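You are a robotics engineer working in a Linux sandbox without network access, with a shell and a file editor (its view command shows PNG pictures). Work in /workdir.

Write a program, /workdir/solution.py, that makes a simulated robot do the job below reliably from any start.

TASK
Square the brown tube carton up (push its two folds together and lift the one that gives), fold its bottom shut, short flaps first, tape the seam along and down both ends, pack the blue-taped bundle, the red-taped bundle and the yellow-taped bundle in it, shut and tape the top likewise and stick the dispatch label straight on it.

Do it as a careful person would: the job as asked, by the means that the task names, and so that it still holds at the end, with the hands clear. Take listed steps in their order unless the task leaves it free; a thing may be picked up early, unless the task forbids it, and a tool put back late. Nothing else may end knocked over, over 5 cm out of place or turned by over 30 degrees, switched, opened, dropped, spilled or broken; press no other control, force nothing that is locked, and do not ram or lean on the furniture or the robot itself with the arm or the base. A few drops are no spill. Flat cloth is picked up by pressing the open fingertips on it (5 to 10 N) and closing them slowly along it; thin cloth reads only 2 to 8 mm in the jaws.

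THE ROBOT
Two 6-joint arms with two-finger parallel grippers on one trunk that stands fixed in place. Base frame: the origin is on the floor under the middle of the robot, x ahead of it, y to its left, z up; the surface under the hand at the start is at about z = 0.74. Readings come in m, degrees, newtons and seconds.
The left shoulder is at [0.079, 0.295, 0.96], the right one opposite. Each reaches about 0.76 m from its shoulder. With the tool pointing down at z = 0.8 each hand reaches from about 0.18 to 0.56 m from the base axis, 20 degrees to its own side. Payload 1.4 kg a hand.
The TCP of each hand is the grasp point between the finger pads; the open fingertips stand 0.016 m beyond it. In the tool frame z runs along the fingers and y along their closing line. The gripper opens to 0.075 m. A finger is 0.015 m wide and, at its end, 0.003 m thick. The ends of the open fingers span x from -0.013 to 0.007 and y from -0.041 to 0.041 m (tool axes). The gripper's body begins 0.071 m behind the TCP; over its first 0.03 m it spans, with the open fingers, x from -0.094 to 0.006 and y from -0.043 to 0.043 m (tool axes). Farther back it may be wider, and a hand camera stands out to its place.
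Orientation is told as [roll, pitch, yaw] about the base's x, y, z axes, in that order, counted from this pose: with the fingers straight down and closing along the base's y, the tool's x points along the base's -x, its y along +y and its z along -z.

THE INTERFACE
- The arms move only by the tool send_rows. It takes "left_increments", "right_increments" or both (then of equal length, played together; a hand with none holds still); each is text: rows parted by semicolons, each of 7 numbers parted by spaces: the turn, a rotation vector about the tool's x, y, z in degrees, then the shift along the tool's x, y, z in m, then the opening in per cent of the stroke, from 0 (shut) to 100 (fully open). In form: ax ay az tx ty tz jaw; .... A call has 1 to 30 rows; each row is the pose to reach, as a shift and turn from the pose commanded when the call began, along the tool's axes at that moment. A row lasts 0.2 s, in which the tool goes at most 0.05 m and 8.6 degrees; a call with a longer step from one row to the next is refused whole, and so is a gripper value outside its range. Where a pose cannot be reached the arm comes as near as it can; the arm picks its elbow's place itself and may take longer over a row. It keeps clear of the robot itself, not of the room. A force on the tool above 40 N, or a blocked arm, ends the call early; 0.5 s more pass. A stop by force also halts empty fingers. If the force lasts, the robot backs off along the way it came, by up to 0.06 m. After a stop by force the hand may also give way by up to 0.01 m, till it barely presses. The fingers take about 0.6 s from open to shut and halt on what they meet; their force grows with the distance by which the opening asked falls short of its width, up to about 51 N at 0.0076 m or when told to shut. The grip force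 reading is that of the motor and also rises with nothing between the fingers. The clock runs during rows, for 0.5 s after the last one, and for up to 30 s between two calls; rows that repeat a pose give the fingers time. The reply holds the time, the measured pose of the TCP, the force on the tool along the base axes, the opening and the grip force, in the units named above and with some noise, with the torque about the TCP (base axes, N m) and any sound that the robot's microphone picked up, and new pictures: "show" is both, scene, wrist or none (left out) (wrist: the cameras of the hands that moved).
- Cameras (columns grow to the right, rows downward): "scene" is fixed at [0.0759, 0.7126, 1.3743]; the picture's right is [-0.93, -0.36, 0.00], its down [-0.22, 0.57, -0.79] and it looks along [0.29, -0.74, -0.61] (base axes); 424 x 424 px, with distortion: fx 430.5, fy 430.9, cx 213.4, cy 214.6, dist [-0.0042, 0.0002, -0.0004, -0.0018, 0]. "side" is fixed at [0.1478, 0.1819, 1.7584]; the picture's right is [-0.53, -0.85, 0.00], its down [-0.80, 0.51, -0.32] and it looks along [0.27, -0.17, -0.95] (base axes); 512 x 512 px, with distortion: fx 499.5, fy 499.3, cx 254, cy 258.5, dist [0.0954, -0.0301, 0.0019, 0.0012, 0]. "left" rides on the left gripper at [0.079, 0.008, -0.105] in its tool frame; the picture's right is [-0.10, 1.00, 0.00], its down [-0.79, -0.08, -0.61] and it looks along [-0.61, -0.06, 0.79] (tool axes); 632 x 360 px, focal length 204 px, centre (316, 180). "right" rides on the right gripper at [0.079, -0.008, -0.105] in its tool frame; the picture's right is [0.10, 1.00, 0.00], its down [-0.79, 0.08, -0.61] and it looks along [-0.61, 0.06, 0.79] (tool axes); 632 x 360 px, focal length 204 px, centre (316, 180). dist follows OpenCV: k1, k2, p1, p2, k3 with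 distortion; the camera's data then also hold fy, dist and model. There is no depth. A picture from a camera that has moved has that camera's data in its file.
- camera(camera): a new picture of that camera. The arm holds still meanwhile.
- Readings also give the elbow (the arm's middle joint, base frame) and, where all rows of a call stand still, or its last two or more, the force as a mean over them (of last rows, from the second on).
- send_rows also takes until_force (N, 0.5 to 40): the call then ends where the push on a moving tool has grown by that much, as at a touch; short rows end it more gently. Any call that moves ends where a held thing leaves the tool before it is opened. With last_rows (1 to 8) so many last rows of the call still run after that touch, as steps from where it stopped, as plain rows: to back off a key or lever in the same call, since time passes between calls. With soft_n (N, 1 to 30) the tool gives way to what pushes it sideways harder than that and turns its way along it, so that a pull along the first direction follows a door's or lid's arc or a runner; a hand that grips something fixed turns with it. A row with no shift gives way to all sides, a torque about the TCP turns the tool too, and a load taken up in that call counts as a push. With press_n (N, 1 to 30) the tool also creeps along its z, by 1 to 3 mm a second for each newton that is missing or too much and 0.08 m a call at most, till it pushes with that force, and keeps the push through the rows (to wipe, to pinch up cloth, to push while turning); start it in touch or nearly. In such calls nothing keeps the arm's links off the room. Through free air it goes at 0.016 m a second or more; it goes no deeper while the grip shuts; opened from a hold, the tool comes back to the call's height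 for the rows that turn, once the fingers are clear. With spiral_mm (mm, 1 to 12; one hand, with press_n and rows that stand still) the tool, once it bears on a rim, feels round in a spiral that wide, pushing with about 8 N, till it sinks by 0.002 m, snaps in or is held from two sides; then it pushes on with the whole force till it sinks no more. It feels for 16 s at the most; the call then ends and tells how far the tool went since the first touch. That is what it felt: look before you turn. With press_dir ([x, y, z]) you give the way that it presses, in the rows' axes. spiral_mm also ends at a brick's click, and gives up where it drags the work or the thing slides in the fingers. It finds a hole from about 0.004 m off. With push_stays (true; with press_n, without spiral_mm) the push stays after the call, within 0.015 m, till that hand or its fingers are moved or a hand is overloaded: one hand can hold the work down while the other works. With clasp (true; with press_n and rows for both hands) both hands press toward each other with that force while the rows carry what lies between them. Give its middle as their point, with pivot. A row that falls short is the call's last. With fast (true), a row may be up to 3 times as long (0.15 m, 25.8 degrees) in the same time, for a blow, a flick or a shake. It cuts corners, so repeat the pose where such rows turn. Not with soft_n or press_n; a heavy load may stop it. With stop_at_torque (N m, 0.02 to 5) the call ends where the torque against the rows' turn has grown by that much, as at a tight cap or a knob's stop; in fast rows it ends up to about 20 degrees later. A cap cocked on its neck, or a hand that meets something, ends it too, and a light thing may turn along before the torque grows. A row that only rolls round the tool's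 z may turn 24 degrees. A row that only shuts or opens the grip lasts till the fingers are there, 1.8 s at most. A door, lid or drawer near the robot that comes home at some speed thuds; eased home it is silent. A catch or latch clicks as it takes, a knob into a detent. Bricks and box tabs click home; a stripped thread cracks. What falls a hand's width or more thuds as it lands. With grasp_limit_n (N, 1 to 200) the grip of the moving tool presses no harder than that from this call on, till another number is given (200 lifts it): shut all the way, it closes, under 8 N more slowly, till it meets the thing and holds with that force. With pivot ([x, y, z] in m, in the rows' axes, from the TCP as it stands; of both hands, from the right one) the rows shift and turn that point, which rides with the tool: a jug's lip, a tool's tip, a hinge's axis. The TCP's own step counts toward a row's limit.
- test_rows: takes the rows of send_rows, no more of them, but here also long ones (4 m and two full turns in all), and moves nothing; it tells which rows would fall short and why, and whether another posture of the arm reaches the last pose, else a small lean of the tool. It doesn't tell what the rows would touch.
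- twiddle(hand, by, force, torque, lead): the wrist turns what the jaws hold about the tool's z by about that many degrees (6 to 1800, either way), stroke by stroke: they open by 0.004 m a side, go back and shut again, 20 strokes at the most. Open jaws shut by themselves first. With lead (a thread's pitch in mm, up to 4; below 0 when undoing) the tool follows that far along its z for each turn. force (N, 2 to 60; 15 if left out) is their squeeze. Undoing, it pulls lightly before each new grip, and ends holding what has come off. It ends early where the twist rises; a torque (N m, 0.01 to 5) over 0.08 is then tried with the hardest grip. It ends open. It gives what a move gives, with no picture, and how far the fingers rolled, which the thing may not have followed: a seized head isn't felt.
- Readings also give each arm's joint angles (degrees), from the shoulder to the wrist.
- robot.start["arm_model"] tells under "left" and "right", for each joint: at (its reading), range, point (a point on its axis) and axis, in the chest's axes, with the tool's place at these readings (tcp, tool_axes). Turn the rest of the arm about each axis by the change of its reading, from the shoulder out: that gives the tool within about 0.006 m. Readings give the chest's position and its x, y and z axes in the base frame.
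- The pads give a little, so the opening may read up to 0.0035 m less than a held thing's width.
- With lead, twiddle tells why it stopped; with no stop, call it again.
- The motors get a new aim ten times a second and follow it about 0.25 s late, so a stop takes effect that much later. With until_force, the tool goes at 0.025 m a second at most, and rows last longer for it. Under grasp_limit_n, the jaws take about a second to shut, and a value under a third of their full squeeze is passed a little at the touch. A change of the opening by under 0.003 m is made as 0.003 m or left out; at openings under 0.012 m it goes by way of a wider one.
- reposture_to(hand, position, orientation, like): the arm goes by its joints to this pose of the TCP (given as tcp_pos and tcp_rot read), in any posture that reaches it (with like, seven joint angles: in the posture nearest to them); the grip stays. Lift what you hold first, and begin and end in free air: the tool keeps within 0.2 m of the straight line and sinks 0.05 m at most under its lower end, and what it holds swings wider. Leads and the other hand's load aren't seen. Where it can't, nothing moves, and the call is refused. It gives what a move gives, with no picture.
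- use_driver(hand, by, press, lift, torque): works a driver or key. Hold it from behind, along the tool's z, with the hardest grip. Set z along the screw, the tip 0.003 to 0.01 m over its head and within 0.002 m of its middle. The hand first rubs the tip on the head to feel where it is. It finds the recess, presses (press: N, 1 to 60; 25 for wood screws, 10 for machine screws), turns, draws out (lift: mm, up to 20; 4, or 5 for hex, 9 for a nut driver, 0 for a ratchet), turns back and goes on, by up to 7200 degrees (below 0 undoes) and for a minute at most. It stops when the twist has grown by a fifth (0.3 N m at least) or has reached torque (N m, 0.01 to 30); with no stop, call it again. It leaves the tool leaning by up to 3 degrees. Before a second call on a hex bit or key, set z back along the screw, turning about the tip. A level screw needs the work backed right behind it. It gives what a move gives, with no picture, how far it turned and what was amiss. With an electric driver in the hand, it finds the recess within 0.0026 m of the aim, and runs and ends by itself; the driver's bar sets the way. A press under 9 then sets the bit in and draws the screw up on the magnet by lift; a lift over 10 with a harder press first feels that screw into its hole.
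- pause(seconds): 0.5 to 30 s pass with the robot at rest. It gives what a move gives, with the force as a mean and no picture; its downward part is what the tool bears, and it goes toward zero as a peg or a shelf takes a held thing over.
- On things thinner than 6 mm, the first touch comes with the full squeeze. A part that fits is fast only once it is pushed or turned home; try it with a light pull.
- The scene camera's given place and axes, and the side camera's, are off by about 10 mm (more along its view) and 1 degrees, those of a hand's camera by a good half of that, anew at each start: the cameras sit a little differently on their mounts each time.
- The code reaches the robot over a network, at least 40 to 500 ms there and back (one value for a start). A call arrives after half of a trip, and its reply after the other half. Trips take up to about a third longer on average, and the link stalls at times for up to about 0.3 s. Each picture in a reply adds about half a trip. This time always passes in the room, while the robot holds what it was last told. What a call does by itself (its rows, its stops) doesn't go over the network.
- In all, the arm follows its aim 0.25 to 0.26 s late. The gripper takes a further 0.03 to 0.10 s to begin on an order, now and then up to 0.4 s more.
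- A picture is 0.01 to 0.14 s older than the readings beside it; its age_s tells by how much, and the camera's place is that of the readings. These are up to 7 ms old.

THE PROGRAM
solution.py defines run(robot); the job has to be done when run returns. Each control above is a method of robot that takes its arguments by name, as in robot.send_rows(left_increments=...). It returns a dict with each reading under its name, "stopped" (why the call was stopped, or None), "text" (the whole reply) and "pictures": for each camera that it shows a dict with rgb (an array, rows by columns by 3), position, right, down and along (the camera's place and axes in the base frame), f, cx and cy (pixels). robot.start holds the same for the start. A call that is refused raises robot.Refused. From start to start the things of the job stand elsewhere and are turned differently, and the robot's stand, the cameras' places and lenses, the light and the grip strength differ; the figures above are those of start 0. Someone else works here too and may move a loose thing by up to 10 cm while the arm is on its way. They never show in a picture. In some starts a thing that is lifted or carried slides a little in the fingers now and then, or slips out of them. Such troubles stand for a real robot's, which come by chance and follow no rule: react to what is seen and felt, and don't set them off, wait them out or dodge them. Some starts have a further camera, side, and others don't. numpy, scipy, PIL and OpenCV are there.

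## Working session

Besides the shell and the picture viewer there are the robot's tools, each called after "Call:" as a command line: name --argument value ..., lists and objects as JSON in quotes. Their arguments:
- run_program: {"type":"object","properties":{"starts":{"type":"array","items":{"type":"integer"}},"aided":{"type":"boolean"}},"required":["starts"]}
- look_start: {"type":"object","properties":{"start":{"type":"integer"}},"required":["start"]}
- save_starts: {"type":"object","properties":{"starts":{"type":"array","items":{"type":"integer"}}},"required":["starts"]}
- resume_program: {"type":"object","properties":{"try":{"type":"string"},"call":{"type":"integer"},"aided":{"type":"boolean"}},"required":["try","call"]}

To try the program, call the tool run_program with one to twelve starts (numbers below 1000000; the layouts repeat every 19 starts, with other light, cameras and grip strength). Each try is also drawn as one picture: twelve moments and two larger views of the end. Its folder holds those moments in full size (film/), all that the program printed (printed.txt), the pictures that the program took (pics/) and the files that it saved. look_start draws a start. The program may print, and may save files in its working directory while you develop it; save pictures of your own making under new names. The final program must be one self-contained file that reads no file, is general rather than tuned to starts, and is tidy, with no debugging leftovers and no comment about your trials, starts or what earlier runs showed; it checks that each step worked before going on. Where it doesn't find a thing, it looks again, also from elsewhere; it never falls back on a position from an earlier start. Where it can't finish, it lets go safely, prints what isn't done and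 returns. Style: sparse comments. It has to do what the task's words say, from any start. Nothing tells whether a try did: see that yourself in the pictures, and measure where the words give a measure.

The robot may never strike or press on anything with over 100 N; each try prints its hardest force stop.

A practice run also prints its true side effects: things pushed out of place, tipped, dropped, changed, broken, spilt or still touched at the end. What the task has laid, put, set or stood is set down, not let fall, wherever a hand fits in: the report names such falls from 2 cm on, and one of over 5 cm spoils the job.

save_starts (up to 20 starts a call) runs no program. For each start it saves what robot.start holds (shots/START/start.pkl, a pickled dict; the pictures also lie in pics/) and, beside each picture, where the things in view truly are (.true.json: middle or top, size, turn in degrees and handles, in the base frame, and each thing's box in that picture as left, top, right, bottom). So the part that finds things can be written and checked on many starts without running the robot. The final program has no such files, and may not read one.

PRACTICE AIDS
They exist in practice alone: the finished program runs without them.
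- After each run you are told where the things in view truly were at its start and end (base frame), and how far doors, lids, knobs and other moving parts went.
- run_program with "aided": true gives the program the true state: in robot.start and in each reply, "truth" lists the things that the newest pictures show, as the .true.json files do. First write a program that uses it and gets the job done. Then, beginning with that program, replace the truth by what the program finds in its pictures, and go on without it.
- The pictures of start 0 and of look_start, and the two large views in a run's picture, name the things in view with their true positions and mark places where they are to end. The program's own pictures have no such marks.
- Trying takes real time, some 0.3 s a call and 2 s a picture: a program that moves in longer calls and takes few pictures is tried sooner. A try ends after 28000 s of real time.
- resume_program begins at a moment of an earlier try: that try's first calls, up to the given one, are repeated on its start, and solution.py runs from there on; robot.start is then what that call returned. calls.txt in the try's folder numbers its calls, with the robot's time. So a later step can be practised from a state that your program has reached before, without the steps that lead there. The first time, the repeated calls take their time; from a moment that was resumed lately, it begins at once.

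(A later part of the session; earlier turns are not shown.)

```bash
cd /workdir && cat src/90_packing.py src/95_run.py
```

```text
# ---------------------------------------------------------------- turning the carton over

class Turning(Taping):
    @plan(swing=(-20, 10, 50), left_lean=(50, 65, 78), camera=EITHER, right_lean=(40, 55, 68))
    def toppling(self, carton, c):
        foot = carton.wall(3).along(CARD / 2, 0, -carton.height)

        def left(angle, height, out=0.0):
            return with_point(TIP, foot.turned(ry(angle)) @ vec(out, 0, height), foot.R @ aim(180 + c.swing, c.left_lean, 90 * sign(c.camera)))

        def right(angle, out=0.0):
            return with_point(TIP, foot.turned(ry(angle)) @ vec(-0.167 - out, 0, 0.155), foot.R @ ry(0.3 * angle) @ aim(0, c.right_lean))

        lefts = left(column(0, 20, 45, 80, 82), column(0.045, 0.045, 0.15, 0.155, 0.24), column(0.03, 0, 0, 0, 0))
        ease = least(self.ease(self.stance("left", lefts), self.stance("right", right(column(0, 20, 45, 45, 45), column(0.03, 0, 0, 0, 0)), 90)),
                     self.room(Box(foot, (-0.17, -0.125, 0), (0.185, 0.125, 0.17))), self.room(Box(foot, (-0.1, -0.125, 0.1), (0.12, 0.125, 0.25))),
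                     self.support(Box(foot, (0, -0.11, 0), (0.185, 0.11, 0))) + 5)
        return SimpleNamespace(ease=ease, left=left, right=right, ready={"left": (left(0, 0.045, 0.03), 0), "right": (right(0, 0.03), 90)})

    def topple(self):
        """The right hand tips the carton over; the left first stops its foot, then catches it and lets it down."""
        m, upright = self.prepare(self.toppling), self.carton
        first = vec(0, 5, 10, 15, 20)
        self.move(0.05, left=m.left(0, 0.045, 0.003), right=m.right(0, 0.004))
        self.move(0.05, left=m.left(first, 0.045), right=m.right(first))
        self.move(0.12, left=[m.left(20, 0.045, 0.02), m.left(45, 0.15)])
        self.move(0.05, right=m.right(vec(25, 30, 35, 40, 45)))
        self.move(0.06, left=[m.left(vec(55, 65), 0.15), m.left(vec(72, 80), 0.155), m.left(82, 0.24)])
        self.place(upright.tipped(3))
        self.review(HANDS, upright)

    def lay_down(self):
        def uses(carton):
            return [(self.toppling, carton), (self.grasping, carton.tipped(3), "right")]

        if self.well_placed(uses, 10, self.sliding, self.slide, x=(0.3, 0.43, 0.6), y=(-0.32, -0.13, 0.1), yaw=(140, 178, 215)):
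            self.topple()

    def turn_over(self):
        self.tipping = True
        self.persist(lambda: isinstance(self.carton, Lying), self.lay_down)
        self.tipping = False


# ---------------------------------------------------------------- packing

# The hand's way in: its place along the carton, its height over the table, and its shares of the lean and of the way to a slot.
WAY_IN = np.array([(-0.015, 0.265, 1, 0), (-0.015, 0.225, 1, 0), (0.004, 0.215, 0.75, 0), (0.002, 0.185, 0, 0), (0, 0.13, 0, 0),
                   (0, 0.09, 0, 0.46), (0, 0.055, 0, 1), (0, 0.036, 0, 1)])
TABLE_SPOTS = dict(x=(0.28, 0.39, 0.58), y=(-0.3, 0.0, 0.25), yaw=(65, 95, 140))


class Packing(Turning):
    @plan(lean=(10, 20, 24), near_tilt=(3, 10, 17, 1), far_tilt=(-26, -18, -12, 1), middle_tilt=(-14, -2, 6, 1))
    def packing(self, carton, c):
        slots = (0.041, c.near_tilt), (-0.047, c.far_tilt), (-0.003, c.middle_tilt)

        def put(slot, along, height, leant, aside):
            across, tilt = slots[slot]
            return carton.at @ Pose(vec(along, aside * across, height), rx(aside * tilt) @ aim(180, leant * c.lean))

        above = self.stance("left", put(0, *WAY_IN[[0, 2, 3]].T[..., None]))
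        inside = [self.stance("left", put(slot, *WAY_IN[6:].T[..., None])) for slot in range(3)]
        ease = least(*map(self.ease, [above, *inside]), *[15 + arm.gap(carton.leaf(k), FINGERS) for arm in inside for k in range(4)])
        return SimpleNamespace(ease=ease, put=put, ready={"left": (put(0, *WAY_IN[0]), 0)})

    def put_in(self, bundle, slot):
        at = self.at[bundle.name]
        if self.best(self.taking, at, bundle, self.carton, lean=(0, 0, 0)).ease < 5:
            stays = self.stands_well(lambda carton: [(self.taking, at, bundle, carton)], 3, **TABLE_SPOTS)
            self.park(bundle)
            if not stays:
                return
        self.lift(bundle, self.taking, bundle, self.carton, lean=(0, 0, 0))
        m, meant = self.prepare(self.packing), self.grips[bundle.name]
        self.check_grip(bundle)
        way = (m.put(slot, *WAY_IN.T) @ meant.inv() @ self.grips[bundle.name]).listed()
        self.move(0.06, left=way[:-1])
        self.set_down(bundle, way[-1], 62)
        self.at[bundle.name] = spot(*way[-1].p[:2], self.carton.at.yaw)
        self.move(0.1, left=[way[-1].along(z=-0.04), m.put(slot, 0, vec(0.14, 0.2, 0.245), vec(0, 0.25, 0.75), 0)])

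    def lies_inside(self, bundle):
        return self.carton.bulk().distance(self.at[bundle.name].p[None] + 0.03 * UP) < -0.01

    def shows_inside(self, bundle):
        points = self.carton.at @ vec(*np.meshgrid(np.arange(-0.1, 0.1, 0.005), np.arange(-0.075, 0.076, 0.005)), 0.035)
        return (evidence(self.shoot("left"), bundle.in_shade, points) > 0.3).sum() > 6

    def confirm_packed(self, bundle):
        if not self.shows_inside(bundle):
            self.peer("left", self.carton.at.p, slope=(70, 85, 89), distance=(0.26, 0.32, 0.45), avoid=self.wary(0.03))
            if not self.shows_inside(bundle):
                self.look_for(bundle)
        if not self.lies_inside(bundle):
            raise Trouble("the %s is not in the carton" % bundle.name)
        self.boxes.pop(bundle.name, None)
        self.packed.append(bundle.name)

    def advance_packing(self, bundle, slot):
        if self.lies_inside(bundle):
            self.confirm_packed(bundle)
        elif self.stands_well(lambda carton: [(self.packing, carton)], 3, **FOLDING_SPOTS):
            self.put_in(bundle, slot)

    def pack(self):
        self.packed = []
        for slot, bundle in enumerate(BUNDLES):
            self.persist(lambda: bundle.name in self.packed, lambda: self.advance_packing(bundle, slot))


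# ---------------------------------------------------------------- labelling

LABEL_BALLS = np.array([(x, y, LABEL_HEIGHT - 0.008 - 0.35 * (x + 0.045), 0.016) for x in (-0.02, 0.01, 0.04) for y in (-0.024, 0, 0.024)])
NIPPED = vec(0.012 - LABEL_HALF[0], 0, 0)


class Labelling(Packing):
    @plan(swing=(-35, 0, 35, 8), lean=(55, 70, 80), camera=EITHER, end=EITHER, along=(-0.04, 0, 0.04, 8), pad_yaw=(-180, 0, 180, 0), pad_lean=(5, 35, 65))
    def labelling(self, carton, hand, c):
        place = carton.frame @ Pose(vec(c.along, 0.038, CARD / 2), rz(90 + 90 * sign(c.end)))

        def grip(lean, ahead=0.0, up=0.0):
            return with_point(TIP, NIPPED + vec(ahead, 0, up), ry(90 - lean) @ aim(c.swing, 90, 90 * sign(c.camera)))

        def taken(back=0.0, up=0.0):
            return self.at[LABEL.name] @ grip(c.lean, -back, LABEL_HEIGHT + up)

        def laid(ahead, up, slid=Pose()):
            return place @ slid.inv() @ grip(c.lean - 5, ahead - 0.005, up)

        def pad(up):
            return place @ with_point(TIP, vec(0.025, 0, up), aim(c.pad_yaw, c.pad_lean))

        taking = self.stance(hand, taken(column(0.035, 0, 0.04), column(0.01, 0, 0.07)), 35)
        laying = self.stance(hand, laid(column(0.02, 0, -0.04), column(0.09, 0.006, 0.025)))
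        ease = least(self.ease(taking, avoid=[carton.bulk()], without=[LABEL.name]), 10 + laying.gap(carton.bulk(), FINGERS),
                     self.ease(laying, self.stance(OTHER[hand], pad(column(0.11, 0, 0)), 30)))
        return SimpleNamespace(ease=ease, grip=grip, taken=taken, laid=laid, pad=pad, place=place, ready={hand: (taken(0.035, 0.01), 35)})

    def label_shows(self, views, at):
        """The fit of a label that lies flat at about this pose, or None."""
        fit = adjust(lambda v: LABEL.shapes(at @ spot(*v, z=-LABEL_HEIGHT)), (0, 0, 0), (0.01, 0.01, 5), views, (20, 10, 5, 3))
        return fit if fit.share > 0.5 and fit.matched > 20 else None

    def label_in_hand(self, hand, flat):
        """How the drooping label is shifted and turned in the fingers."""
        def sheet(v):
            at = flat @ spot(*v[:3], z=0) @ Pose(NIPPED, ry(v[3]) @ rx(v[4]))
            edges = [at @ vec(x, vec(-1, 1) * LABEL_HALF[1], -v[5] * x * x) for x in np.linspace(-0.012, 0.102, 4)]
            return [("white", [np.vstack(pair) for pair in zip(edges, edges[1:])])]

        other = OTHER[hand]
        self.peer(other, flat.p, slope=(45, 70, 89), distance=(0.17, 0.22, 0.4), avoid=self.wary(0.03))
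        fit = adjust(sheet, (0, 0, 0, 0, 0, 1), (0.004, 0.004, 5, 8, 6, 1), self.views_of_load(hand, other, *self.fixed), (20, 10, 5, 3))
        return spot(*fit.values[:3], z=0) if fit.share > 0.6 and fit.matched > 20 else Pose()

    def take_label(self, hand, m):
        self.stand_by(m)
        if not self.check(LABEL, hand):
            return False
        at = self.at[LABEL.name]
        seen = adjust(lambda v: LABEL.shapes(at @ spot(*v)), np.zeros(4), (0.02, 0.02, 4, 0.02), self.shoot(hand), (14, 8, 4, 3))
        if seen.share > 0.5 and norm(seen.values[:2]) < 0.02:
            self.at[LABEL.name] = at @ spot(*seen.values)
        self.move(0.05, **{hand: m.taken(-self.deeper)})
        self.exact(**{hand: m.taken(-self.deeper, 0.011)})
        self.grip(hand, 0)
        if self.width(hand) > 0.002:
            self.grip(hand, 35)
            self.move(0.05, **{hand: m.ready[hand][0]})
            self.deeper = -0.004
            return False
        self.move(0.06, **{hand: m.taken(vec(0.01, 0.04, 0.05), vec(0.015, 0.07, 0.12))})
        self.hold(hand, m.grip(m.c.lean, up=LABEL_HEIGHT), LABEL_BALLS)
        if self.label_shows(self.views_of_load(hand, hand, *self.fixed), self.at[LABEL.name].moved(z=LABEL_HEIGHT)):
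            self.hold(hand)
            self.deeper = (self.deeper + 0.005) % 0.02
            return False
        self.label = "in hand"
        return True

    def lay_label(self, hand, m):
        """One hand lays the label down, far end first, and lets go of it once the other presses on it."""
        other = OTHER[hand]
        self.go(hand, m.laid(0.02, 0.09), 0.15)
        self.grip(other, 30)
        slid = self.label_in_hand(hand, self.tool(hand) @ m.grip(90).inv())
        self.go(other, m.pad(0.11))
        self.inspect(HANDS)
        m = self.suited(self.labelling, self.carton, hand, m.c)
        self.label = "laid"
        self.hold(hand)
        self.move(0.04, **{hand: m.laid(vec(0.02, 0.017, 0.012, 0.006, 0), vec(0.09, 0.06, 0.04, 0.02, 0.006), slid)})
        self.move(0.06, **{other: [m.pad(0.03), m.pad(0.004), pushing(other, m.pad(0), -5 * UP)]})
        self.grip(hand, 20)
        self.move(0.04, **{hand: m.laid(vec(-0.025, -0.04), vec(0.012, 0.025), slid)})
        self.move(0.06, **{other: [m.pad(0.003), m.pad(0.09)]})
        self.rest(other, hand)

    def advance_label(self):
        carton = self.carton
        if self.label == "laid":
            return self.wipe(carton.frame @ self.label_place)
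        if self.label == "on feeder":
            self.labeller = max(HANDS, key=lambda hand: self.best(self.labelling, carton, hand).ease)
        hand, m = self.labeller, self.best(self.labelling, carton, self.labeller, **self.label_grip)
        if self.label == "on feeder" and m.ease < 5:
            for hand in HANDS:
                goal, ease = self.best_spot(lambda at: [(self.labelling, carton.but(at=at), hand), (self.sliding, carton, at)],
                                            x=(0.3, carton.at.p[0], 0.6), y=(-0.3, carton.at.p[1], 0.25), yaw=(100, carton.at.yaw % 360, 200))
                if ease > m.ease + 5:
                    return self.slide(goal)
        if self.label == "in hand" or self.take_label(self.labeller, m):
            self.label_grip = {name: getattr(m.c, name) for name in ("swing", "lean", "camera")}
            self.label_place = carton.frame.inv() @ m.place
            self.lay_label(self.labeller, m)

    def stick(self):
        self.label, self.label_grip, self.deeper = "on feeder", {}, 0.0
        self.persist(lambda: self.label == "rubbed down", self.advance_label, 8)
        place = self.carton.frame @ self.label_place
        self.rest("left")
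        self.peer("right", place.p, slope=(50, 75, 89), avoid=self.wary(0.03))
        fit = self.label_shows(self.shoot("right", *self.fixed), place)
        if not fit or abs(fit.values[2]) > 8:
            raise Trouble("the label does not lie straight on the carton")

    @plan(turn=(-25, 0, 25), end=EITHER, lean=(-10, 15, 45), hold_at=(-0.1, 0, 0.1, 1), hold_yaw=(-180, 0, 180, 0), hold_lean=(10, 45, 65))
    def wiping(self, carton, hand, place, c):
        def pad(along, up):
            return place @ with_point(TIP, vec(along * sign(c.end), 0, up), aim(90 - 90 * sign(c.end) + c.turn, c.lean))

        def steady(up):
            return carton.frame @ with_point(TIP, vec(c.hold_at, -0.068, up), aim(c.hold_yaw, c.hold_lean))

        arms = self.stance(hand, pad(column(0.05, 0.05, -0.05), column(0.05, 0, 0)), 75), self.stance(OTHER[hand], steady(column(0.05, 0, 0)))
        return SimpleNamespace(ease=self.ease(*arms), pad=pad, steady=steady, ready={hand: (pad(0.045, 0.05), 25), OTHER[hand]: (steady(0.05), 0)})

    def wipe(self, place):
        """One hand steadies the carton while the other rubs the label down."""
        hand = max(HANDS, key=lambda hand: self.best(self.wiping, self.carton, hand, place).ease)
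        other, m = OTHER[hand], self.best(self.wiping, self.carton, hand, place)
        self.stand_by(m)
        self.move(0.08, **{other: [m.steady(0.006), pushing(other, m.steady(0.002), -5 * UP)]})
        self.bear_down(other, 10)
        for jaw in (25, 70):
            self.move(0.08, jaw={hand: jaw}, **{hand: [m.pad(0.048, 0.015), m.pad(0.048, 0.003)]})
            self.move(0.05, **{hand: [pushing(hand, m.pad(vec(0.048, -0.052), 0), -4 * UP), m.pad(-0.052, 0.015)]})
        self.move(0.08, **{hand: m.pad(0.045, 0.05), other: [m.steady(0.006), m.steady(0.05)]})
        self.label = "rubbed down"

    def gun_at_home(self):
        far, turned = self.at[GUN.name].gap(self.homes[GUN.name]) if GUN.name in self.homes else (0, 0)
        return far < 0.025 and turned < 12

    def finish(self):
        self.persist(self.gun_at_home, lambda: self.bring_gun(self.homes[GUN.name]))
        self.rest()

    def give_up(self):
        for step in (self.free_hands, self.finish):
            try:
                step()
            except (Trouble, self.robot.Refused):
                pass


# ---------------------------------------------------------------- the job

def run(robot):
    job = Labelling(robot)
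    steps = [("find the things", job.survey), ("clear the work place", job.clear_table), ("square the carton up", job.square_up),
             ("stand it bottom up", job.stand_up), ("shut and tape the bottom", job.close), ("turn the carton over", job.turn_over),
             ("stand it top up", lambda: job.stand_up(job.packing)), ("pack the bundles", job.pack), ("shut and tape the top", job.close),
             ("stick the label on", job.stick), ("put the tape gun back", job.finish)]
    for k, (_, step) in enumerate(steps):
        try:
            step()
        except (Trouble, robot.Refused) as trouble:
            print("Not done: %s. Reason: %s." % ("; ".join(name for name, _ in steps[k:]), trouble))
            return job.give_up()
```

```bash
cd /workdir && cat src/50_things.py; cat rg; cut -c1-260 runs/155_start181/log.txt | tail -60
```

```text
# ---------------------------------------------------------------- the things

CARD = 0.0036
LENGTH, WIDTH, DEPTH = 0.24, 0.16, 0.101
HALF = ((LENGTH + CARD) / 2, (WIDTH + CARD) / 2)
SPAN = (WIDTH / 2, LENGTH / 2) * 2
FLAP, SLOT = 0.08, 0.004

# The carton's x points to the robot's left or toward the robot, so the flaps are the left, near, right and far one.
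SIDES = ("left", "near", "right", "far")
OPEN, CREASED, TRAPPED, FOLDED, SHUT = (0, 0, 0, 0), (50, 0, 50, 0), (85, 0, 85, 35), (85, 42, 85, 42), (90, 90, 90, 90)
FLAP_STAGES = (OPEN, (0, 0, 50, 0), CREASED, TRAPPED, FOLDED, SHUT)


class Carton:
    """Stands at a spot, its lower end open or sealed. The frame is in the middle of the upper mouth, x along the seam.

    Sides count round from +x, so 0 and 2 are the short ones."""

    def __init__(self, at, corner=90.0, flaps=OPEN, sealed=False):
        self.at, self.corner, self.flaps, self.sealed = at, corner, tuple(flaps), sealed
        self.height = DEPTH + 0.001 + (CARD if sealed else FLAP)
        self.frame = self.mouth()

    def mouth(self):
        return self.at.along(z=self.height)

    def but(self, **changes):
        return type(self)(**{"at": self.at, "corner": self.corner, "flaps": self.flaps, "sealed": self.sealed, **changes})

    def tipped(self, k):
        """With its upper end taped, tipped over the foot of a long wall."""
        return Lying(self.at.turned(rz(90 * (k - 1))).along(y=0.2), 90, OPEN, True)

    def wall(self, k):
        """The middle of a wall's upper edge: x outward, y along the edge."""
        slant = vec(cos(self.corner), sin(self.corner), 0)
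        middle, facing = (vec(LENGTH / 2, 0, 0), self.corner - 90) if k % 2 == 0 else (WIDTH / 2 * slant, 90)
        return self.frame @ (Pose(R=rz(180 * (k // 2))) @ Pose(middle, rz(facing)).along(CARD / 2))

    def flap(self, k, angle):
        """A flap's axes: x out of its outer face, z from its hinge to its edge."""
        return self.wall(k).along(z=-CARD * (k % 2 == 0)).turned(ry(-np.asarray(angle)))

    def shapes(self):
        solids = []
        for k, half in enumerate(SPAN):
            lower = self.wall(k).along(z=-DEPTH + CARD * (k % 2 == 0)).turned(rx(180) @ ry(-90 * self.sealed))
            solids.append(slab(self.wall(k), (-CARD / 2, -half, -DEPTH), (CARD / 2, half, 0)))
            solids += [slab(pose, (-CARD / 2, SLOT - half, 0), (CARD / 2, half - SLOT, FLAP)) for pose in (self.flap(k, self.flaps[k]), lower)]
        return [("card", solids)]

    def walls(self):
        return [Box(self.wall(k), (-CARD / 2, -half, -self.height), (CARD / 2, half, 0)) for k, half in enumerate(SPAN)]

    def leaf(self, k, angle=None):
        flap = self.flap(k, self.flaps[k] if angle is None else angle)
        return Box(flap, (-CARD / 2, SLOT - SPAN[k], 0), (CARD / 2, SPAN[k] - SLOT, FLAP))

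    def boxes(self):
        return self.walls() + [self.leaf(k) for k in range(4)]

    def bulk(self, above=0.0):
        return Box(self.frame, (-HALF[0] - CARD / 2, -HALF[1] - CARD / 2, -self.height), (HALF[0] + CARD / 2, HALF[1] + CARD / 2, above))


class Lying(Carton):
    """On a long wall, with the spot under the middle of it: x toward the fold that rises, y away from the mouth."""

    def mouth(self):
        return self.at @ Pose(vec(WIDTH / 2 * cos(self.corner), -DEPTH / 2, CARD + WIDTH / 2 * sin(self.corner)), rx(90))


def row(colour, z, xs, ys, weight=1.0):
    return [(colour, x, y, z, weight) for x in np.atleast_1d(xs) for y in np.atleast_1d(ys)]


def ring(colour, z, x, y, radius, count):
    return [(colour, x + radius * cos(a), y + radius * sin(a), z, 1.0) for a in np.arange(count) * 360 / count]


FLAT = SimpleNamespace(
    name="carton", yaws=np.arange(-165, -14, 3), least=0.45,
    probes=row("card", 0.008, np.linspace(-0.105, 0.265, 7), (-0.112, 0, 0.112)) + row("card", 0.008, (-0.105, 0.265), (-0.055, 0.055))
    + row("card", 0.008, np.linspace(-0.1, 0.26, 6), (-0.15, 0.15), -1) + row("card", 0.008, (-0.14, 0.3), (-0.1, -0.03, 0.03, 0.1), -1),
    shapes=lambda at: Lying(at, 2).shapes(),
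    boxes=lambda at: [Box(at, (-0.124, -0.131, 0), (0.284, 0.131, 0.013))])

BAND, BUNDLE_HALF = 0.062, vec(0.11, 0.019, 0.0175)


def bundle(colour):
    return SimpleNamespace(
        name=colour + " bundle", colour=colour, in_shade="navy" if colour == "blue" else colour, yaws=np.arange(-90, 90, 5), least=0.45, share=0.25,
        hand="left", jaw=80, squeeze=40, leeway=0.006, widths=(0.029, 0.047), weight=4.0,
        balls=np.array([(x, 0, BUNDLE_HALF[2], 0.02) for x in np.linspace(-0.095, 0.095, 7)]),
        probes=row(colour, 0.025, (-BAND - 0.005, -BAND + 0.005, BAND - 0.005, BAND + 0.005), (-0.006, 0.006))
        + row(colour, 0.025, (-0.1, -0.02, 0.02, 0.1), 0, -1),
        shapes=lambda at: [(colour, [drum(at @ Pose((x, 0, 0.017), ry(90)), 0.019, -0.012, 0.012, 12) for x in (-BAND, BAND)])],
        boxes=lambda at: [Box(at.along(z=BUNDLE_HALF[2]), -BUNDLE_HALF, BUNDLE_HALF)])


BUNDLES = [bundle(colour) for colour in ("blue", "red", "yellow")]

# The tape gun lies on its side, its nose toward +x.
ROLL, ROLLER, GUN_MIDDLE = vec(0.034, 0.01, 0), vec(0.142, -0.05, 0), 0.029
GUN = SimpleNamespace(
    name="tape gun", yaws=np.arange(-180, 180, 5), least=0.34, share=0.42,
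    hand="right", jaw=70, squeeze=200, leeway=0.009, widths=(0.017, 0.026), weight=4.9,
    balls=np.array([(x, -0.017, GUN_MIDDLE, 0.02) for x in (-0.138, -0.105)] + [(0.1, -0.025, GUN_MIDDLE, 0.031), (0.14, -0.043, GUN_MIDDLE, 0.028)]
                   + [(0.028 + 0.03 * cos(a), 0.007 + 0.03 * sin(a), GUN_MIDDLE, 0.03) for a in range(0, 360, 72)]),
    probes=ring("orange", 0.053, *ROLL[:2], 0.045, 8) + ring("navy", 0.053, *ROLL[:2], 0.024, 4)
    + row("navy", 0.035, np.linspace(-0.14, -0.05, 6), -0.017) + row("navy", 0.035, (-0.12, -0.07), (-0.055, 0.02), -1),
    shapes=lambda at: [("orange", [drum(at.along(*ROLL), 0.053, 0.004, 0.052)]),
                       ("navy", [drum(at.along(*ROLL), 0.036, 0.051, 0.052)]),
                       ("navy", [slab(at, (-0.1535, -0.027, 0.014), (-0.028, -0.007, 0.044))])],
    boxes=lambda at: [Box(at, (-0.155, -0.03, 0), (-0.03, -0.004, 0.048)), Box(at, (-0.035, -0.055, 0), (0.09, 0.064, 0.058)),
                      Box(at, (0.09, -0.063, 0), (0.157, -0.01, 0.056))])

# The label lies on its feeder and overhangs it toward -x.
LABEL_HALF, LABEL_HEIGHT = (0.057, 0.038), 0.0752
LABEL = SimpleNamespace(
    name="label", yaws=np.arange(-60, 91, 5), least=0.35, share=0.55,
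    probes=row("white", LABEL_HEIGHT, (-0.048, -0.015, 0.015, 0.048), (-0.03, 0.03))
    + row("white", LABEL_HEIGHT, (-0.04, 0, 0.04), (-0.05, 0.05), -1) + row("white", LABEL_HEIGHT, (-0.07, 0.07), (-0.02, 0.02), -1),
    shapes=lambda at: [("white", [slab(at, (-LABEL_HALF[0], -LABEL_HALF[1], LABEL_HEIGHT), (*LABEL_HALF, LABEL_HEIGHT + 0.0001))])],
    boxes=lambda at: [Box(at, (-0.036, -0.06, 0), (0.086, 0.06, 0.076)), Box(at, (-0.066, -0.046, 0.066), (0, 0.046, 0.083))])

# The leaflet leans back toward +x from the middle of its foot.
LEANING = 27.0


def leaflet(colour):
    return SimpleNamespace(
        name="leaflet", yaws=np.arange(-30, 76, 3), least=0.3,
        probes=[probe for z in (0.02, 0.12, 0.24) for x in [z * sin(LEANING) / cos(LEANING)] for probe in
                row(colour, z, x, np.linspace(-0.195, 0.195, 7)) + row(colour, z, x, (-0.235, 0.235), -1)]
        + row(colour, 0.02, -0.035, np.linspace(-0.195, 0.195, 7), -1),
        shapes=lambda at: [(colour, [slab(at.turned(ry(LEANING)), (0, -0.21, 0), (0.0001, 0.21, 0.297))])],
        boxes=lambda at: [Box(at.turned(ry(LEANING)), (0, -0.21, -0.05), (0.25, 0.21, 0.297))])


LEAFLET, SHADED_LEAFLET = leaflet("white"), leaflet("dull white")
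#!/bin/bash
# rg RUN FROM TO [width] : the log between two calls
awk -v a=$2 -v b=$3 '{n=$1; sub(/^</,"",n); n+=0; if(n>=a&&n<=b) print}' runs/$1/log.txt | sed 's/; the commanded pose is now the measured one//; s/send_rows> //; s/  */ /g; s/\[ /[/g; s/ \]/]/g' | grep -v "${5:-^NOTHING}" | cut -c1-${4:-150}
 401  TROUBLE in stand: the flap is not in the fingers
 401 FREE_HANDS   t=729
 403     L[405 -16 973.3] f[ 0.4 -0.3  0.3] r5 w45.2 
 416   locate None L(0.322 -0.153 165.9) c90 f[ 4 -3 -5 29] share [0.63, 0.65, 0.64, 0.7, 0.64, 0.7, 0.7, 0.7] n 365 true(0.324 -0.205 0.871 -14.0)
 416   plan grasping -3 [facing=0.689 lean=70 along=0.0119 bend=25 slant=0.811] 0.1s
 416   plan grasping 56 [facing=0.782 lean=11.6 along=-0.000244 bend=15.1 slant=-0.0045] 0.1s
 416   plan grasping -3 [facing=0.689 lean=70 along=0.0119 bend=25 slant=0.811] 0.1s
 416   spot (0.392 0.113 106.1) 8 11.8s
 416 STAND left (0.392 0.113 106.1)  t=744
 416   plan standing 8 [facing=0.908 lean=25.3 along=-0.000482 bend=12.9 slant=-0.00434 last=85] 1.6s
 421   inspect True L(0.324 -0.139 165.9) c90 f[ 4 -8 -5 27] share [0.47] n 146 true(0.324 -0.205 0.871 -14.0)
 422     L[346 -45 902.9] f[ 0.5 -2.2 -0.4] r2 w45.6 
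 423     L[346 -47 915.6] f[ 0.2 -1.1 -0.5] r1 w0.0 car(322 -215 871 -14) bt-1
 424     L[346 -47 916.2] f[ 0.4 -1.3  0.2] r1 w44.9 
 424  TROUBLE in stand: the flap is not in the fingers
 424 FREE_HANDS   t=774
 426     L[333 16 972.8] f[-0.5  1.4 -0.2] r2 w44.9 
 439   locate None L(0.320 -0.164 165.4) c90 f[ 7 -2 -7 26] share [0.6, 0.58, 0.67, 0.67, 0.67, 0.67, 0.67, 0.67] n 335 true(0.322 -0.215 0.871 -14.0)
 439   plan grasping -3 [facing=0.694 lean=70 along=0.0112 bend=25 slant=0.919] 0.1s
 439   plan grasping 56 [facing=0.84 lean=11.7 along=0.000517 bend=15.1 slant=-0.0195] 0.1s
 439   plan grasping -3 [facing=0.694 lean=70 along=0.0112 bend=25 slant=0.919] 0.1s
 439   spot (0.415 0.030 89.5) 5 13.7s
 439 STAND left (0.415 0.030 89.5)  t=790
 439   plan standing 4 [facing=0.155 lean=-12 along=0.0381 bend=20.6 slant=-0.335 last=88.9] 1.5s
 444   inspect False L(0.320 -0.164 165.4) c90 f[ 7 -2 -7 26] share [0.23] n 72 true(0.322 -0.215 0.871 -14.0)
 444  TROUBLE in stand: the carton is not where it was
 444 FREE_HANDS   t=814
 446     L[384 -17 945.7] f[ 1.2 -1.1 -0.6] r10 w44.9 
 459   locate None L(0.321 -0.165 165.7) c91 f[ 5 -3 -6 25] share [0.61, 0.62, 0.67, 0.67, 0.67, 0.67, 0.67, 0.67] n 342 true(0.322 -0.215 0.871 -14.0)
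 459   plan grasping -3 [facing=0.521 lean=70 along=0.0106 bend=25 slant=0.884] 0.1s
 459   plan grasping 56 [facing=0.231 lean=11.7 along=-0.000586 bend=15.1 slant=-0.00246] 0.1s
 459   plan grasping -3 [facing=0.521 lean=70 along=0.0106 bend=25 slant=0.884] 0.1s
 459   spot (0.417 0.044 90.2) 6 13.9s
 459 STAND left (0.417 0.044 90.2)  t=831
 459   plan standing 6 [facing=0.859 lean=-12.4 along=0.0306 bend=22.2 slant=-0.19 last=89.8] 1.9s
 464   inspect False L(0.321 -0.165 165.7) c91 f[ 5 -3 -6 25] share [0.24] n 77 true(0.322 -0.215 0.871 -14.0)
 464  TROUBLE in stand: the carton is not where it was
 464 FREE_HANDS   t=855
 466     L[385 -18 939.1] f[-0.5  1.7  0.6] r2 w44.9 
 479   locate None L(0.320 -0.166 166.5) c91 f[ 4 -5 -7 33] share [0.63, 0.63, 0.66, 0.67, 0.66, 0.67, 0.67, 0.67] n 328 true(0.322 -0.215 0.871 -14.0)
 479   plan grasping -3 [facing=0.23 lean=70 along=0.00988 bend=25 slant=0.905] 0.1s
 479   plan grasping 56 [facing=0.14 lean=11.7 along=0.00018 bend=15 slant=-0.00138] 0.1s
 479   plan grasping -3 [facing=0.23 lean=70 along=0.00988 bend=25 slant=0.905] 0.1s
 479   spot (0.422 0.043 90.7) 6 13.1s
 479 STAND left (0.422 0.043 90.7)  t=872
 479   plan standing 6 [facing=0.0562 lean=-13.9 along=0.029 bend=22.5 slant=-0.191 last=89.7] 2.0s
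 484   inspect False L(0.320 -0.166 166.5) c91 f[ 4 -5 -7 33] share [0.23] n 71 true(0.322 -0.215 0.871 -14.0)
 484  TROUBLE in stand: the carton is not where it was
 484 FREE_HANDS   t=897
 486     L[383 -18 940.3] f[ 0.7 -1.2 -0.7] r3 w44.9 
 499   locate None L(0.321 -0.165 165.6) c90 f[ 7 -1 -6 24] share [0.6, 0.55, 0.68, 0.68, 0.68, 0.69, 0.68, 0.69] n 353 true(0.322 -0.215 0.871 -14.0)
 499   plan grasping -3 [facing=0.26 lean=70 along=0.0111 bend=25 slant=0.916] 0.1s
 499   plan grasping 56 [facing=0.679 lean=11.7 along=-0.000295 bend=14.9 slant=0.00484] 0.1s
 499   plan grasping -3 [facing=0.26 lean=70 along=0.0111 bend=25 slant=0.916] 0.1s
 499   spot (0.417 0.040 90.2) 6 14.4s
 499 STAND left (0.417 0.040 90.2)  t=913
 499   plan standing 6 [facing=0.175 lean=-12.8 along=0.0322 bend=21.6 slant=-0.303 last=89.9] 1.8s
 504   inspect False L(0.321 -0.165 165.6) c90 f[ 7 -1 -6 24] share [0.28] n 85 true(0.322 -0.215 0.871 -14.0)
 504  TROUBLE in stand: the carton is not where it was
 504 END t=938 cpu=247 MB=227
```

```bash
cd /workdir && ./rg 155_start181 345 402 220 | tail -60; ls runs/155_start181 | tr '\n' ' ' | cut -c1-1500
```

```text
 345 L[355 -122 925.9] f[-1. 1.2 -13.8] r14 w0.0 
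 <346 heard: rip
 346 true [103 -1 17] h32 n[1 0] | est [106 -5 14] h35 | f[0.3 -0. -7.1] l[44 -13 7] [1.7 -0.1 -13.5] r[1.9 -1.8 2.8] 
 347 true [110 -1 17] h33 n[0 0] | est [111 -6 16] h35 | f[-0.7 -0.6 -2.] l[44 -13 7] [1.8 -0.2 -13.4] r[0.2 -0.9 -1.6] 
 348 true [133 -1 17] h30 n[0 -1] | est [135 -6 16] h32 | f[-0.8 0. -0.7] l[44 -13 7] [1.8 -0.2 -13.4] r[-2.4 0.3 -4.] 
 349 true [144 0 4] h29 n[0 0] | est [146 -4 4] h31 | f[0. 0.5 0.3] l[44 -13 7] [1.6 -0.1 -13.5] r[-2.7 1.3 -5.] 
 350 true [146 0 -14] h29 n[0 0] | est [146 -5 -14] h31 | f[-1. -0.4 -0.6] l[44 -13 7] [1.7 -0.1 -13.4] r[2.6 -0.8 -3.4] 
 351 true [136 -2 -13] h29 n[0 0] | est [135 -7 -12] h30 | f[-1.6 -0.5 -0.7] l[44 -13 7] [1.7 -0.1 -13.4] r[2.5 -0.5 -5.2] 
 <352 heard: rip
 352 true [134 0 -13] h27 n[0 0] | est [130 -6 -14] h29 | f[-6. -0.2 -0.8] l[45 -13 7] [1.8 -0.1 -13.4] r[6.9 1. -2.2] 
 <353 heard: rip
 353 true [135 0 -24] h27 n[1 0] | est [131 -5 -25] h29 | f[-5.7 -0.1 -0.7] l[45 -13 7] [1.8 -0.2 -13.4] r[4.2 0.4 -1.2] 
 <354 heard: rip
 354 true [136 -1 -55] h28 n[0 0] | est [132 -5 -55] h29 | f[-6.3 -0.6 -1.2] l[45 -13 7] [1.8 -0.2 -13.4] r[5.4 -0.2 -0.7] 
 355 true [135 1 -54] h42 n[1 0] | est [132 -4 -54] h43 | f[-5.4 -0.9 -1.6] l[45 -13 7] [1.9 -0.2 -13.6] r[5.9 -1.2 -4.7] 
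 <356 heard: snap
 356 true [136 1 -54] h49 n[0 0] | est [132 -4 -54] h51 | f[-5. -0.9 -1.8] l[45 -13 7] [1.9 -0.2 -13.6] r[6.9 0.8 -7.] 
 357 true [140 -2 -57] h52 n[0 -1] | est [138 -7 -54] h53 | f[-0.2 0.1 -0.3] l[45 -13 7] [1.8 -0.2 -13.6] r[0.3 1.5 -5.1] 
 358 true [174 1 -50] h56 n[0 0] | est [173 -4 -47] h57 | f[0.2 1.2 0.6] l[45 -13 7] [1.8 -0.2 -13.6] r[0.4 0.7 -8.3] 
 359 L[352 -119 970.4] f[0.3 0.9 -0.1] r2 w0.0 
 363 R[267 -546 749.4] f[0.4 0. -3.1] r4 w21.8 gun(332 -491 773 29)
 364 R[264 -547 745.1] f[1.4 0.3 -4.2] r6 w21.8 gun(330 -491 770 29)
 365 R[260 -539 745.6] f[1.9 -0.8 -6.5] r6 w52.6 
 366 R[266 -544 803.4] f[0.3 0.1 0.9] r4 w52.6 
 369 check tape gun True (0.317 -0.496 28.6) true(0.330 -0.491 0.769 29.0)
 372 inspect True C(0.354 -0.167 123.3) c89 f[90 89 90 92] share [0.84] n 170 true(0.300 -0.213 0.871 -56.0)
 372 taped True 
 372 taped True 
 372 == turn_over
 372 plan toppling -123 [swing=50 left_lean=70 camera=0.665 right_lean=55] 0.3s
 372 plan grasping 46 [facing=0.847 lean=26.3 along=-0.0289 bend=15.2 slant=-0.126] 0.1s
 372 spot (0.327 -0.095 180.0) 9 8.2s
 372 SLIDE (0.327 -0.095 180.0) t=653
 372 plan sliding 9 [left_along=-0.00758 left_yaw=-75.9 left_lean=17 right_along=0.00328 right_yaw=29.9 right_lean=17.1] 0.5s
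 374 R[267 -544 804.2] f[0.2 0.1 0.4] r0 w0.0 
 379 inspect True C(0.354 -0.168 123.2) c90 f[90 87 90 93] share [0.87] n 497 true(0.300 -0.213 0.871 -56.0)
 380 L[292 -100 925.0] f[0.4 -0.2 -5.4] r8 w0.0 R[385 -255 926.7] f[1.1 0. -7.5] r6 w0.0 
 381 L[237 -90 925.2] f[-1.3 -2.7 -5.7] r7 w0.0 R[411 -126 926.0] f[1. 3.6 -6.2] r8 w0.0 car(330 -170 871 -10)
 <382 left hand out of reach, approached as far as the arm can: row 7 (row 7: the arm would meet the other arm; short by 0.004 m and 0.0
 382 L[237 -107 968.7] f[0. 0. 0.] r4 w0.0 R[417 -116 973.5] f[0. 0. 0.] r4 w0.0 car(336 -176 871 -7)
 382 TROUBLE in move: a move was cut short (out of reach)
 382 FREE_HANDS t=685
 <383 reposture_to> REFUSED it found no way there; nothing moved
 <386 left hand out of reach, approached as far as the arm can: row 1 (row 1: the arm would meet the other arm; short by 0.017 m and 5.0
 386 TROUBLE in move: a move was cut short (out of reach)
 391 locate None L(0.332 -0.125 173.1) c95 f[-3 2 -4 0] share [0.13, 0.11, 0.13, 0.77, 0.79, 0.77, 0.8, 0.64] n 164 true(0.336 -0.176 0.871 -7.0)
 391 == job.stand_up(job.packing)
 391 plan grasping 3 [facing=0.223 lean=70 along=0.000507 bend=23.3 slant=0.0893] 0.1s
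 391 plan grasping 56 [facing=0.222 lean=11.7 along=-0.000419 bend=15 slant=0.00203] 0.1s
 391 plan grasping 3 [facing=0.223 lean=70 along=0.000507 bend=23.3 slant=0.0893] 0.1s
 391 spot (0.429 0.049 90.9) 13 13.6s
 391 STAND left (0.429 0.049 90.9) t=692
 391 plan standing 14 [facing=0.695 lean=-12.5 along=0.0398 bend=16.9 slant=-0.389 last=86.3] 1.7s
 393 L[237 -106 970.7] f[0.3 -0.3 -1.6] r2 w45.2 
 398 inspect True L(0.328 -0.138 172.6) c95 f[-3 2 -4 4] share [0.54] n 163 true(0.336 -0.176 0.871 -7.0)
 399 L[393 -49 903.5] f[-0.4 -1. -0.5] r4 w45.2 car(329 -196 871 -12) bt1
 400 L[392 -52 919.4] f[0.3 -1.2 -0.8] r0 w0.0 car(324 -205 871 -14)
 401 L[392 -53 920.0] f[0.4 -0.9 -0.5] r2 w45.2 
 401 TROUBLE in stand: the flap is not in the fingers
 401 FREE_HANDS t=729
calls.txt ck_0.pkl ck_103.pkl ck_119.pkl ck_146.pkl ck_166.pkl ck_179.pkl ck_190.pkl ck_202.pkl ck_222.pkl ck_239.pkl ck_258.pkl ck_271.pkl ck_298.pkl ck_372.pkl ck_382.pkl ck_391.pkl ck_401.pkl ck_416.pkl ck_424.pkl ck_439.pkl ck_444.pkl ck_459.pkl ck_464.pkl ck_479.pkl ck_484.pkl ck_499.pkl ck_50.pkl ck_504.pkl ck_69.pkl ck_86.pkl film film.png log.txt o_0056.jpg o_0061.jpg o_0069.jpg o_0073.jpg o_0078.jpg o_0086.jpg o_0090.jpg o_0095.jpg o_0103.jpg o_0111.jpg o_0119.jpg o_0126.jpg o_0146.jpg o_0153.jpg o_0166.jpg o_0170.jpg o_0179.jpg o_0184.jpg o_0190.jpg o_0196.jpg o_0202.jpg o_0209.jpg o_0222.jpg o_0228.jpg o_0239.jpg o_0244.jpg o_0252.jpg o_0258.jpg o_0265.jpg o_0271.jpg o_0277.jpg o_0289.jpg o_0293.jpg o_0298.jpg o_0306.jpg o_0307.jpg o_0339.jpg o_0369.jpg o_0372.jpg o_0379.jpg o_0391.jpg o_0398.jpg o_0416.jpg o_0421.jpg o_0439.jpg o_0444.jpg o_0459.jpg o_0464.jpg o_0479.jpg o_0484.jpg o_0499.jpg o_0504.jpg pics printed.txt solution.py truth.pkl v_111.pkl v_119.pkl v_126.pkl v_146.pkl v_153.pkl v_166.pkl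 v_170.pkl v_179.pkl v_184.pkl v_190.pkl v_196.pkl v_202.pkl v_209.pkl v_222.pkl v_228.pkl v_239.pkl v_244.pkl v_252.pkl v_258.pkl v_265.pkl v_271.pkl v_306.pkl v_339.pkl v_372.pkl v_379.pkl v_391.pkl v_398.pkl v_416.pkl v_421.pkl v_439.pkl v_444.pkl v_459.pkl v_464.pkl v_479.pkl v_484.pkl v_499.pkl v_504.pkl v_survey.pkl 
```

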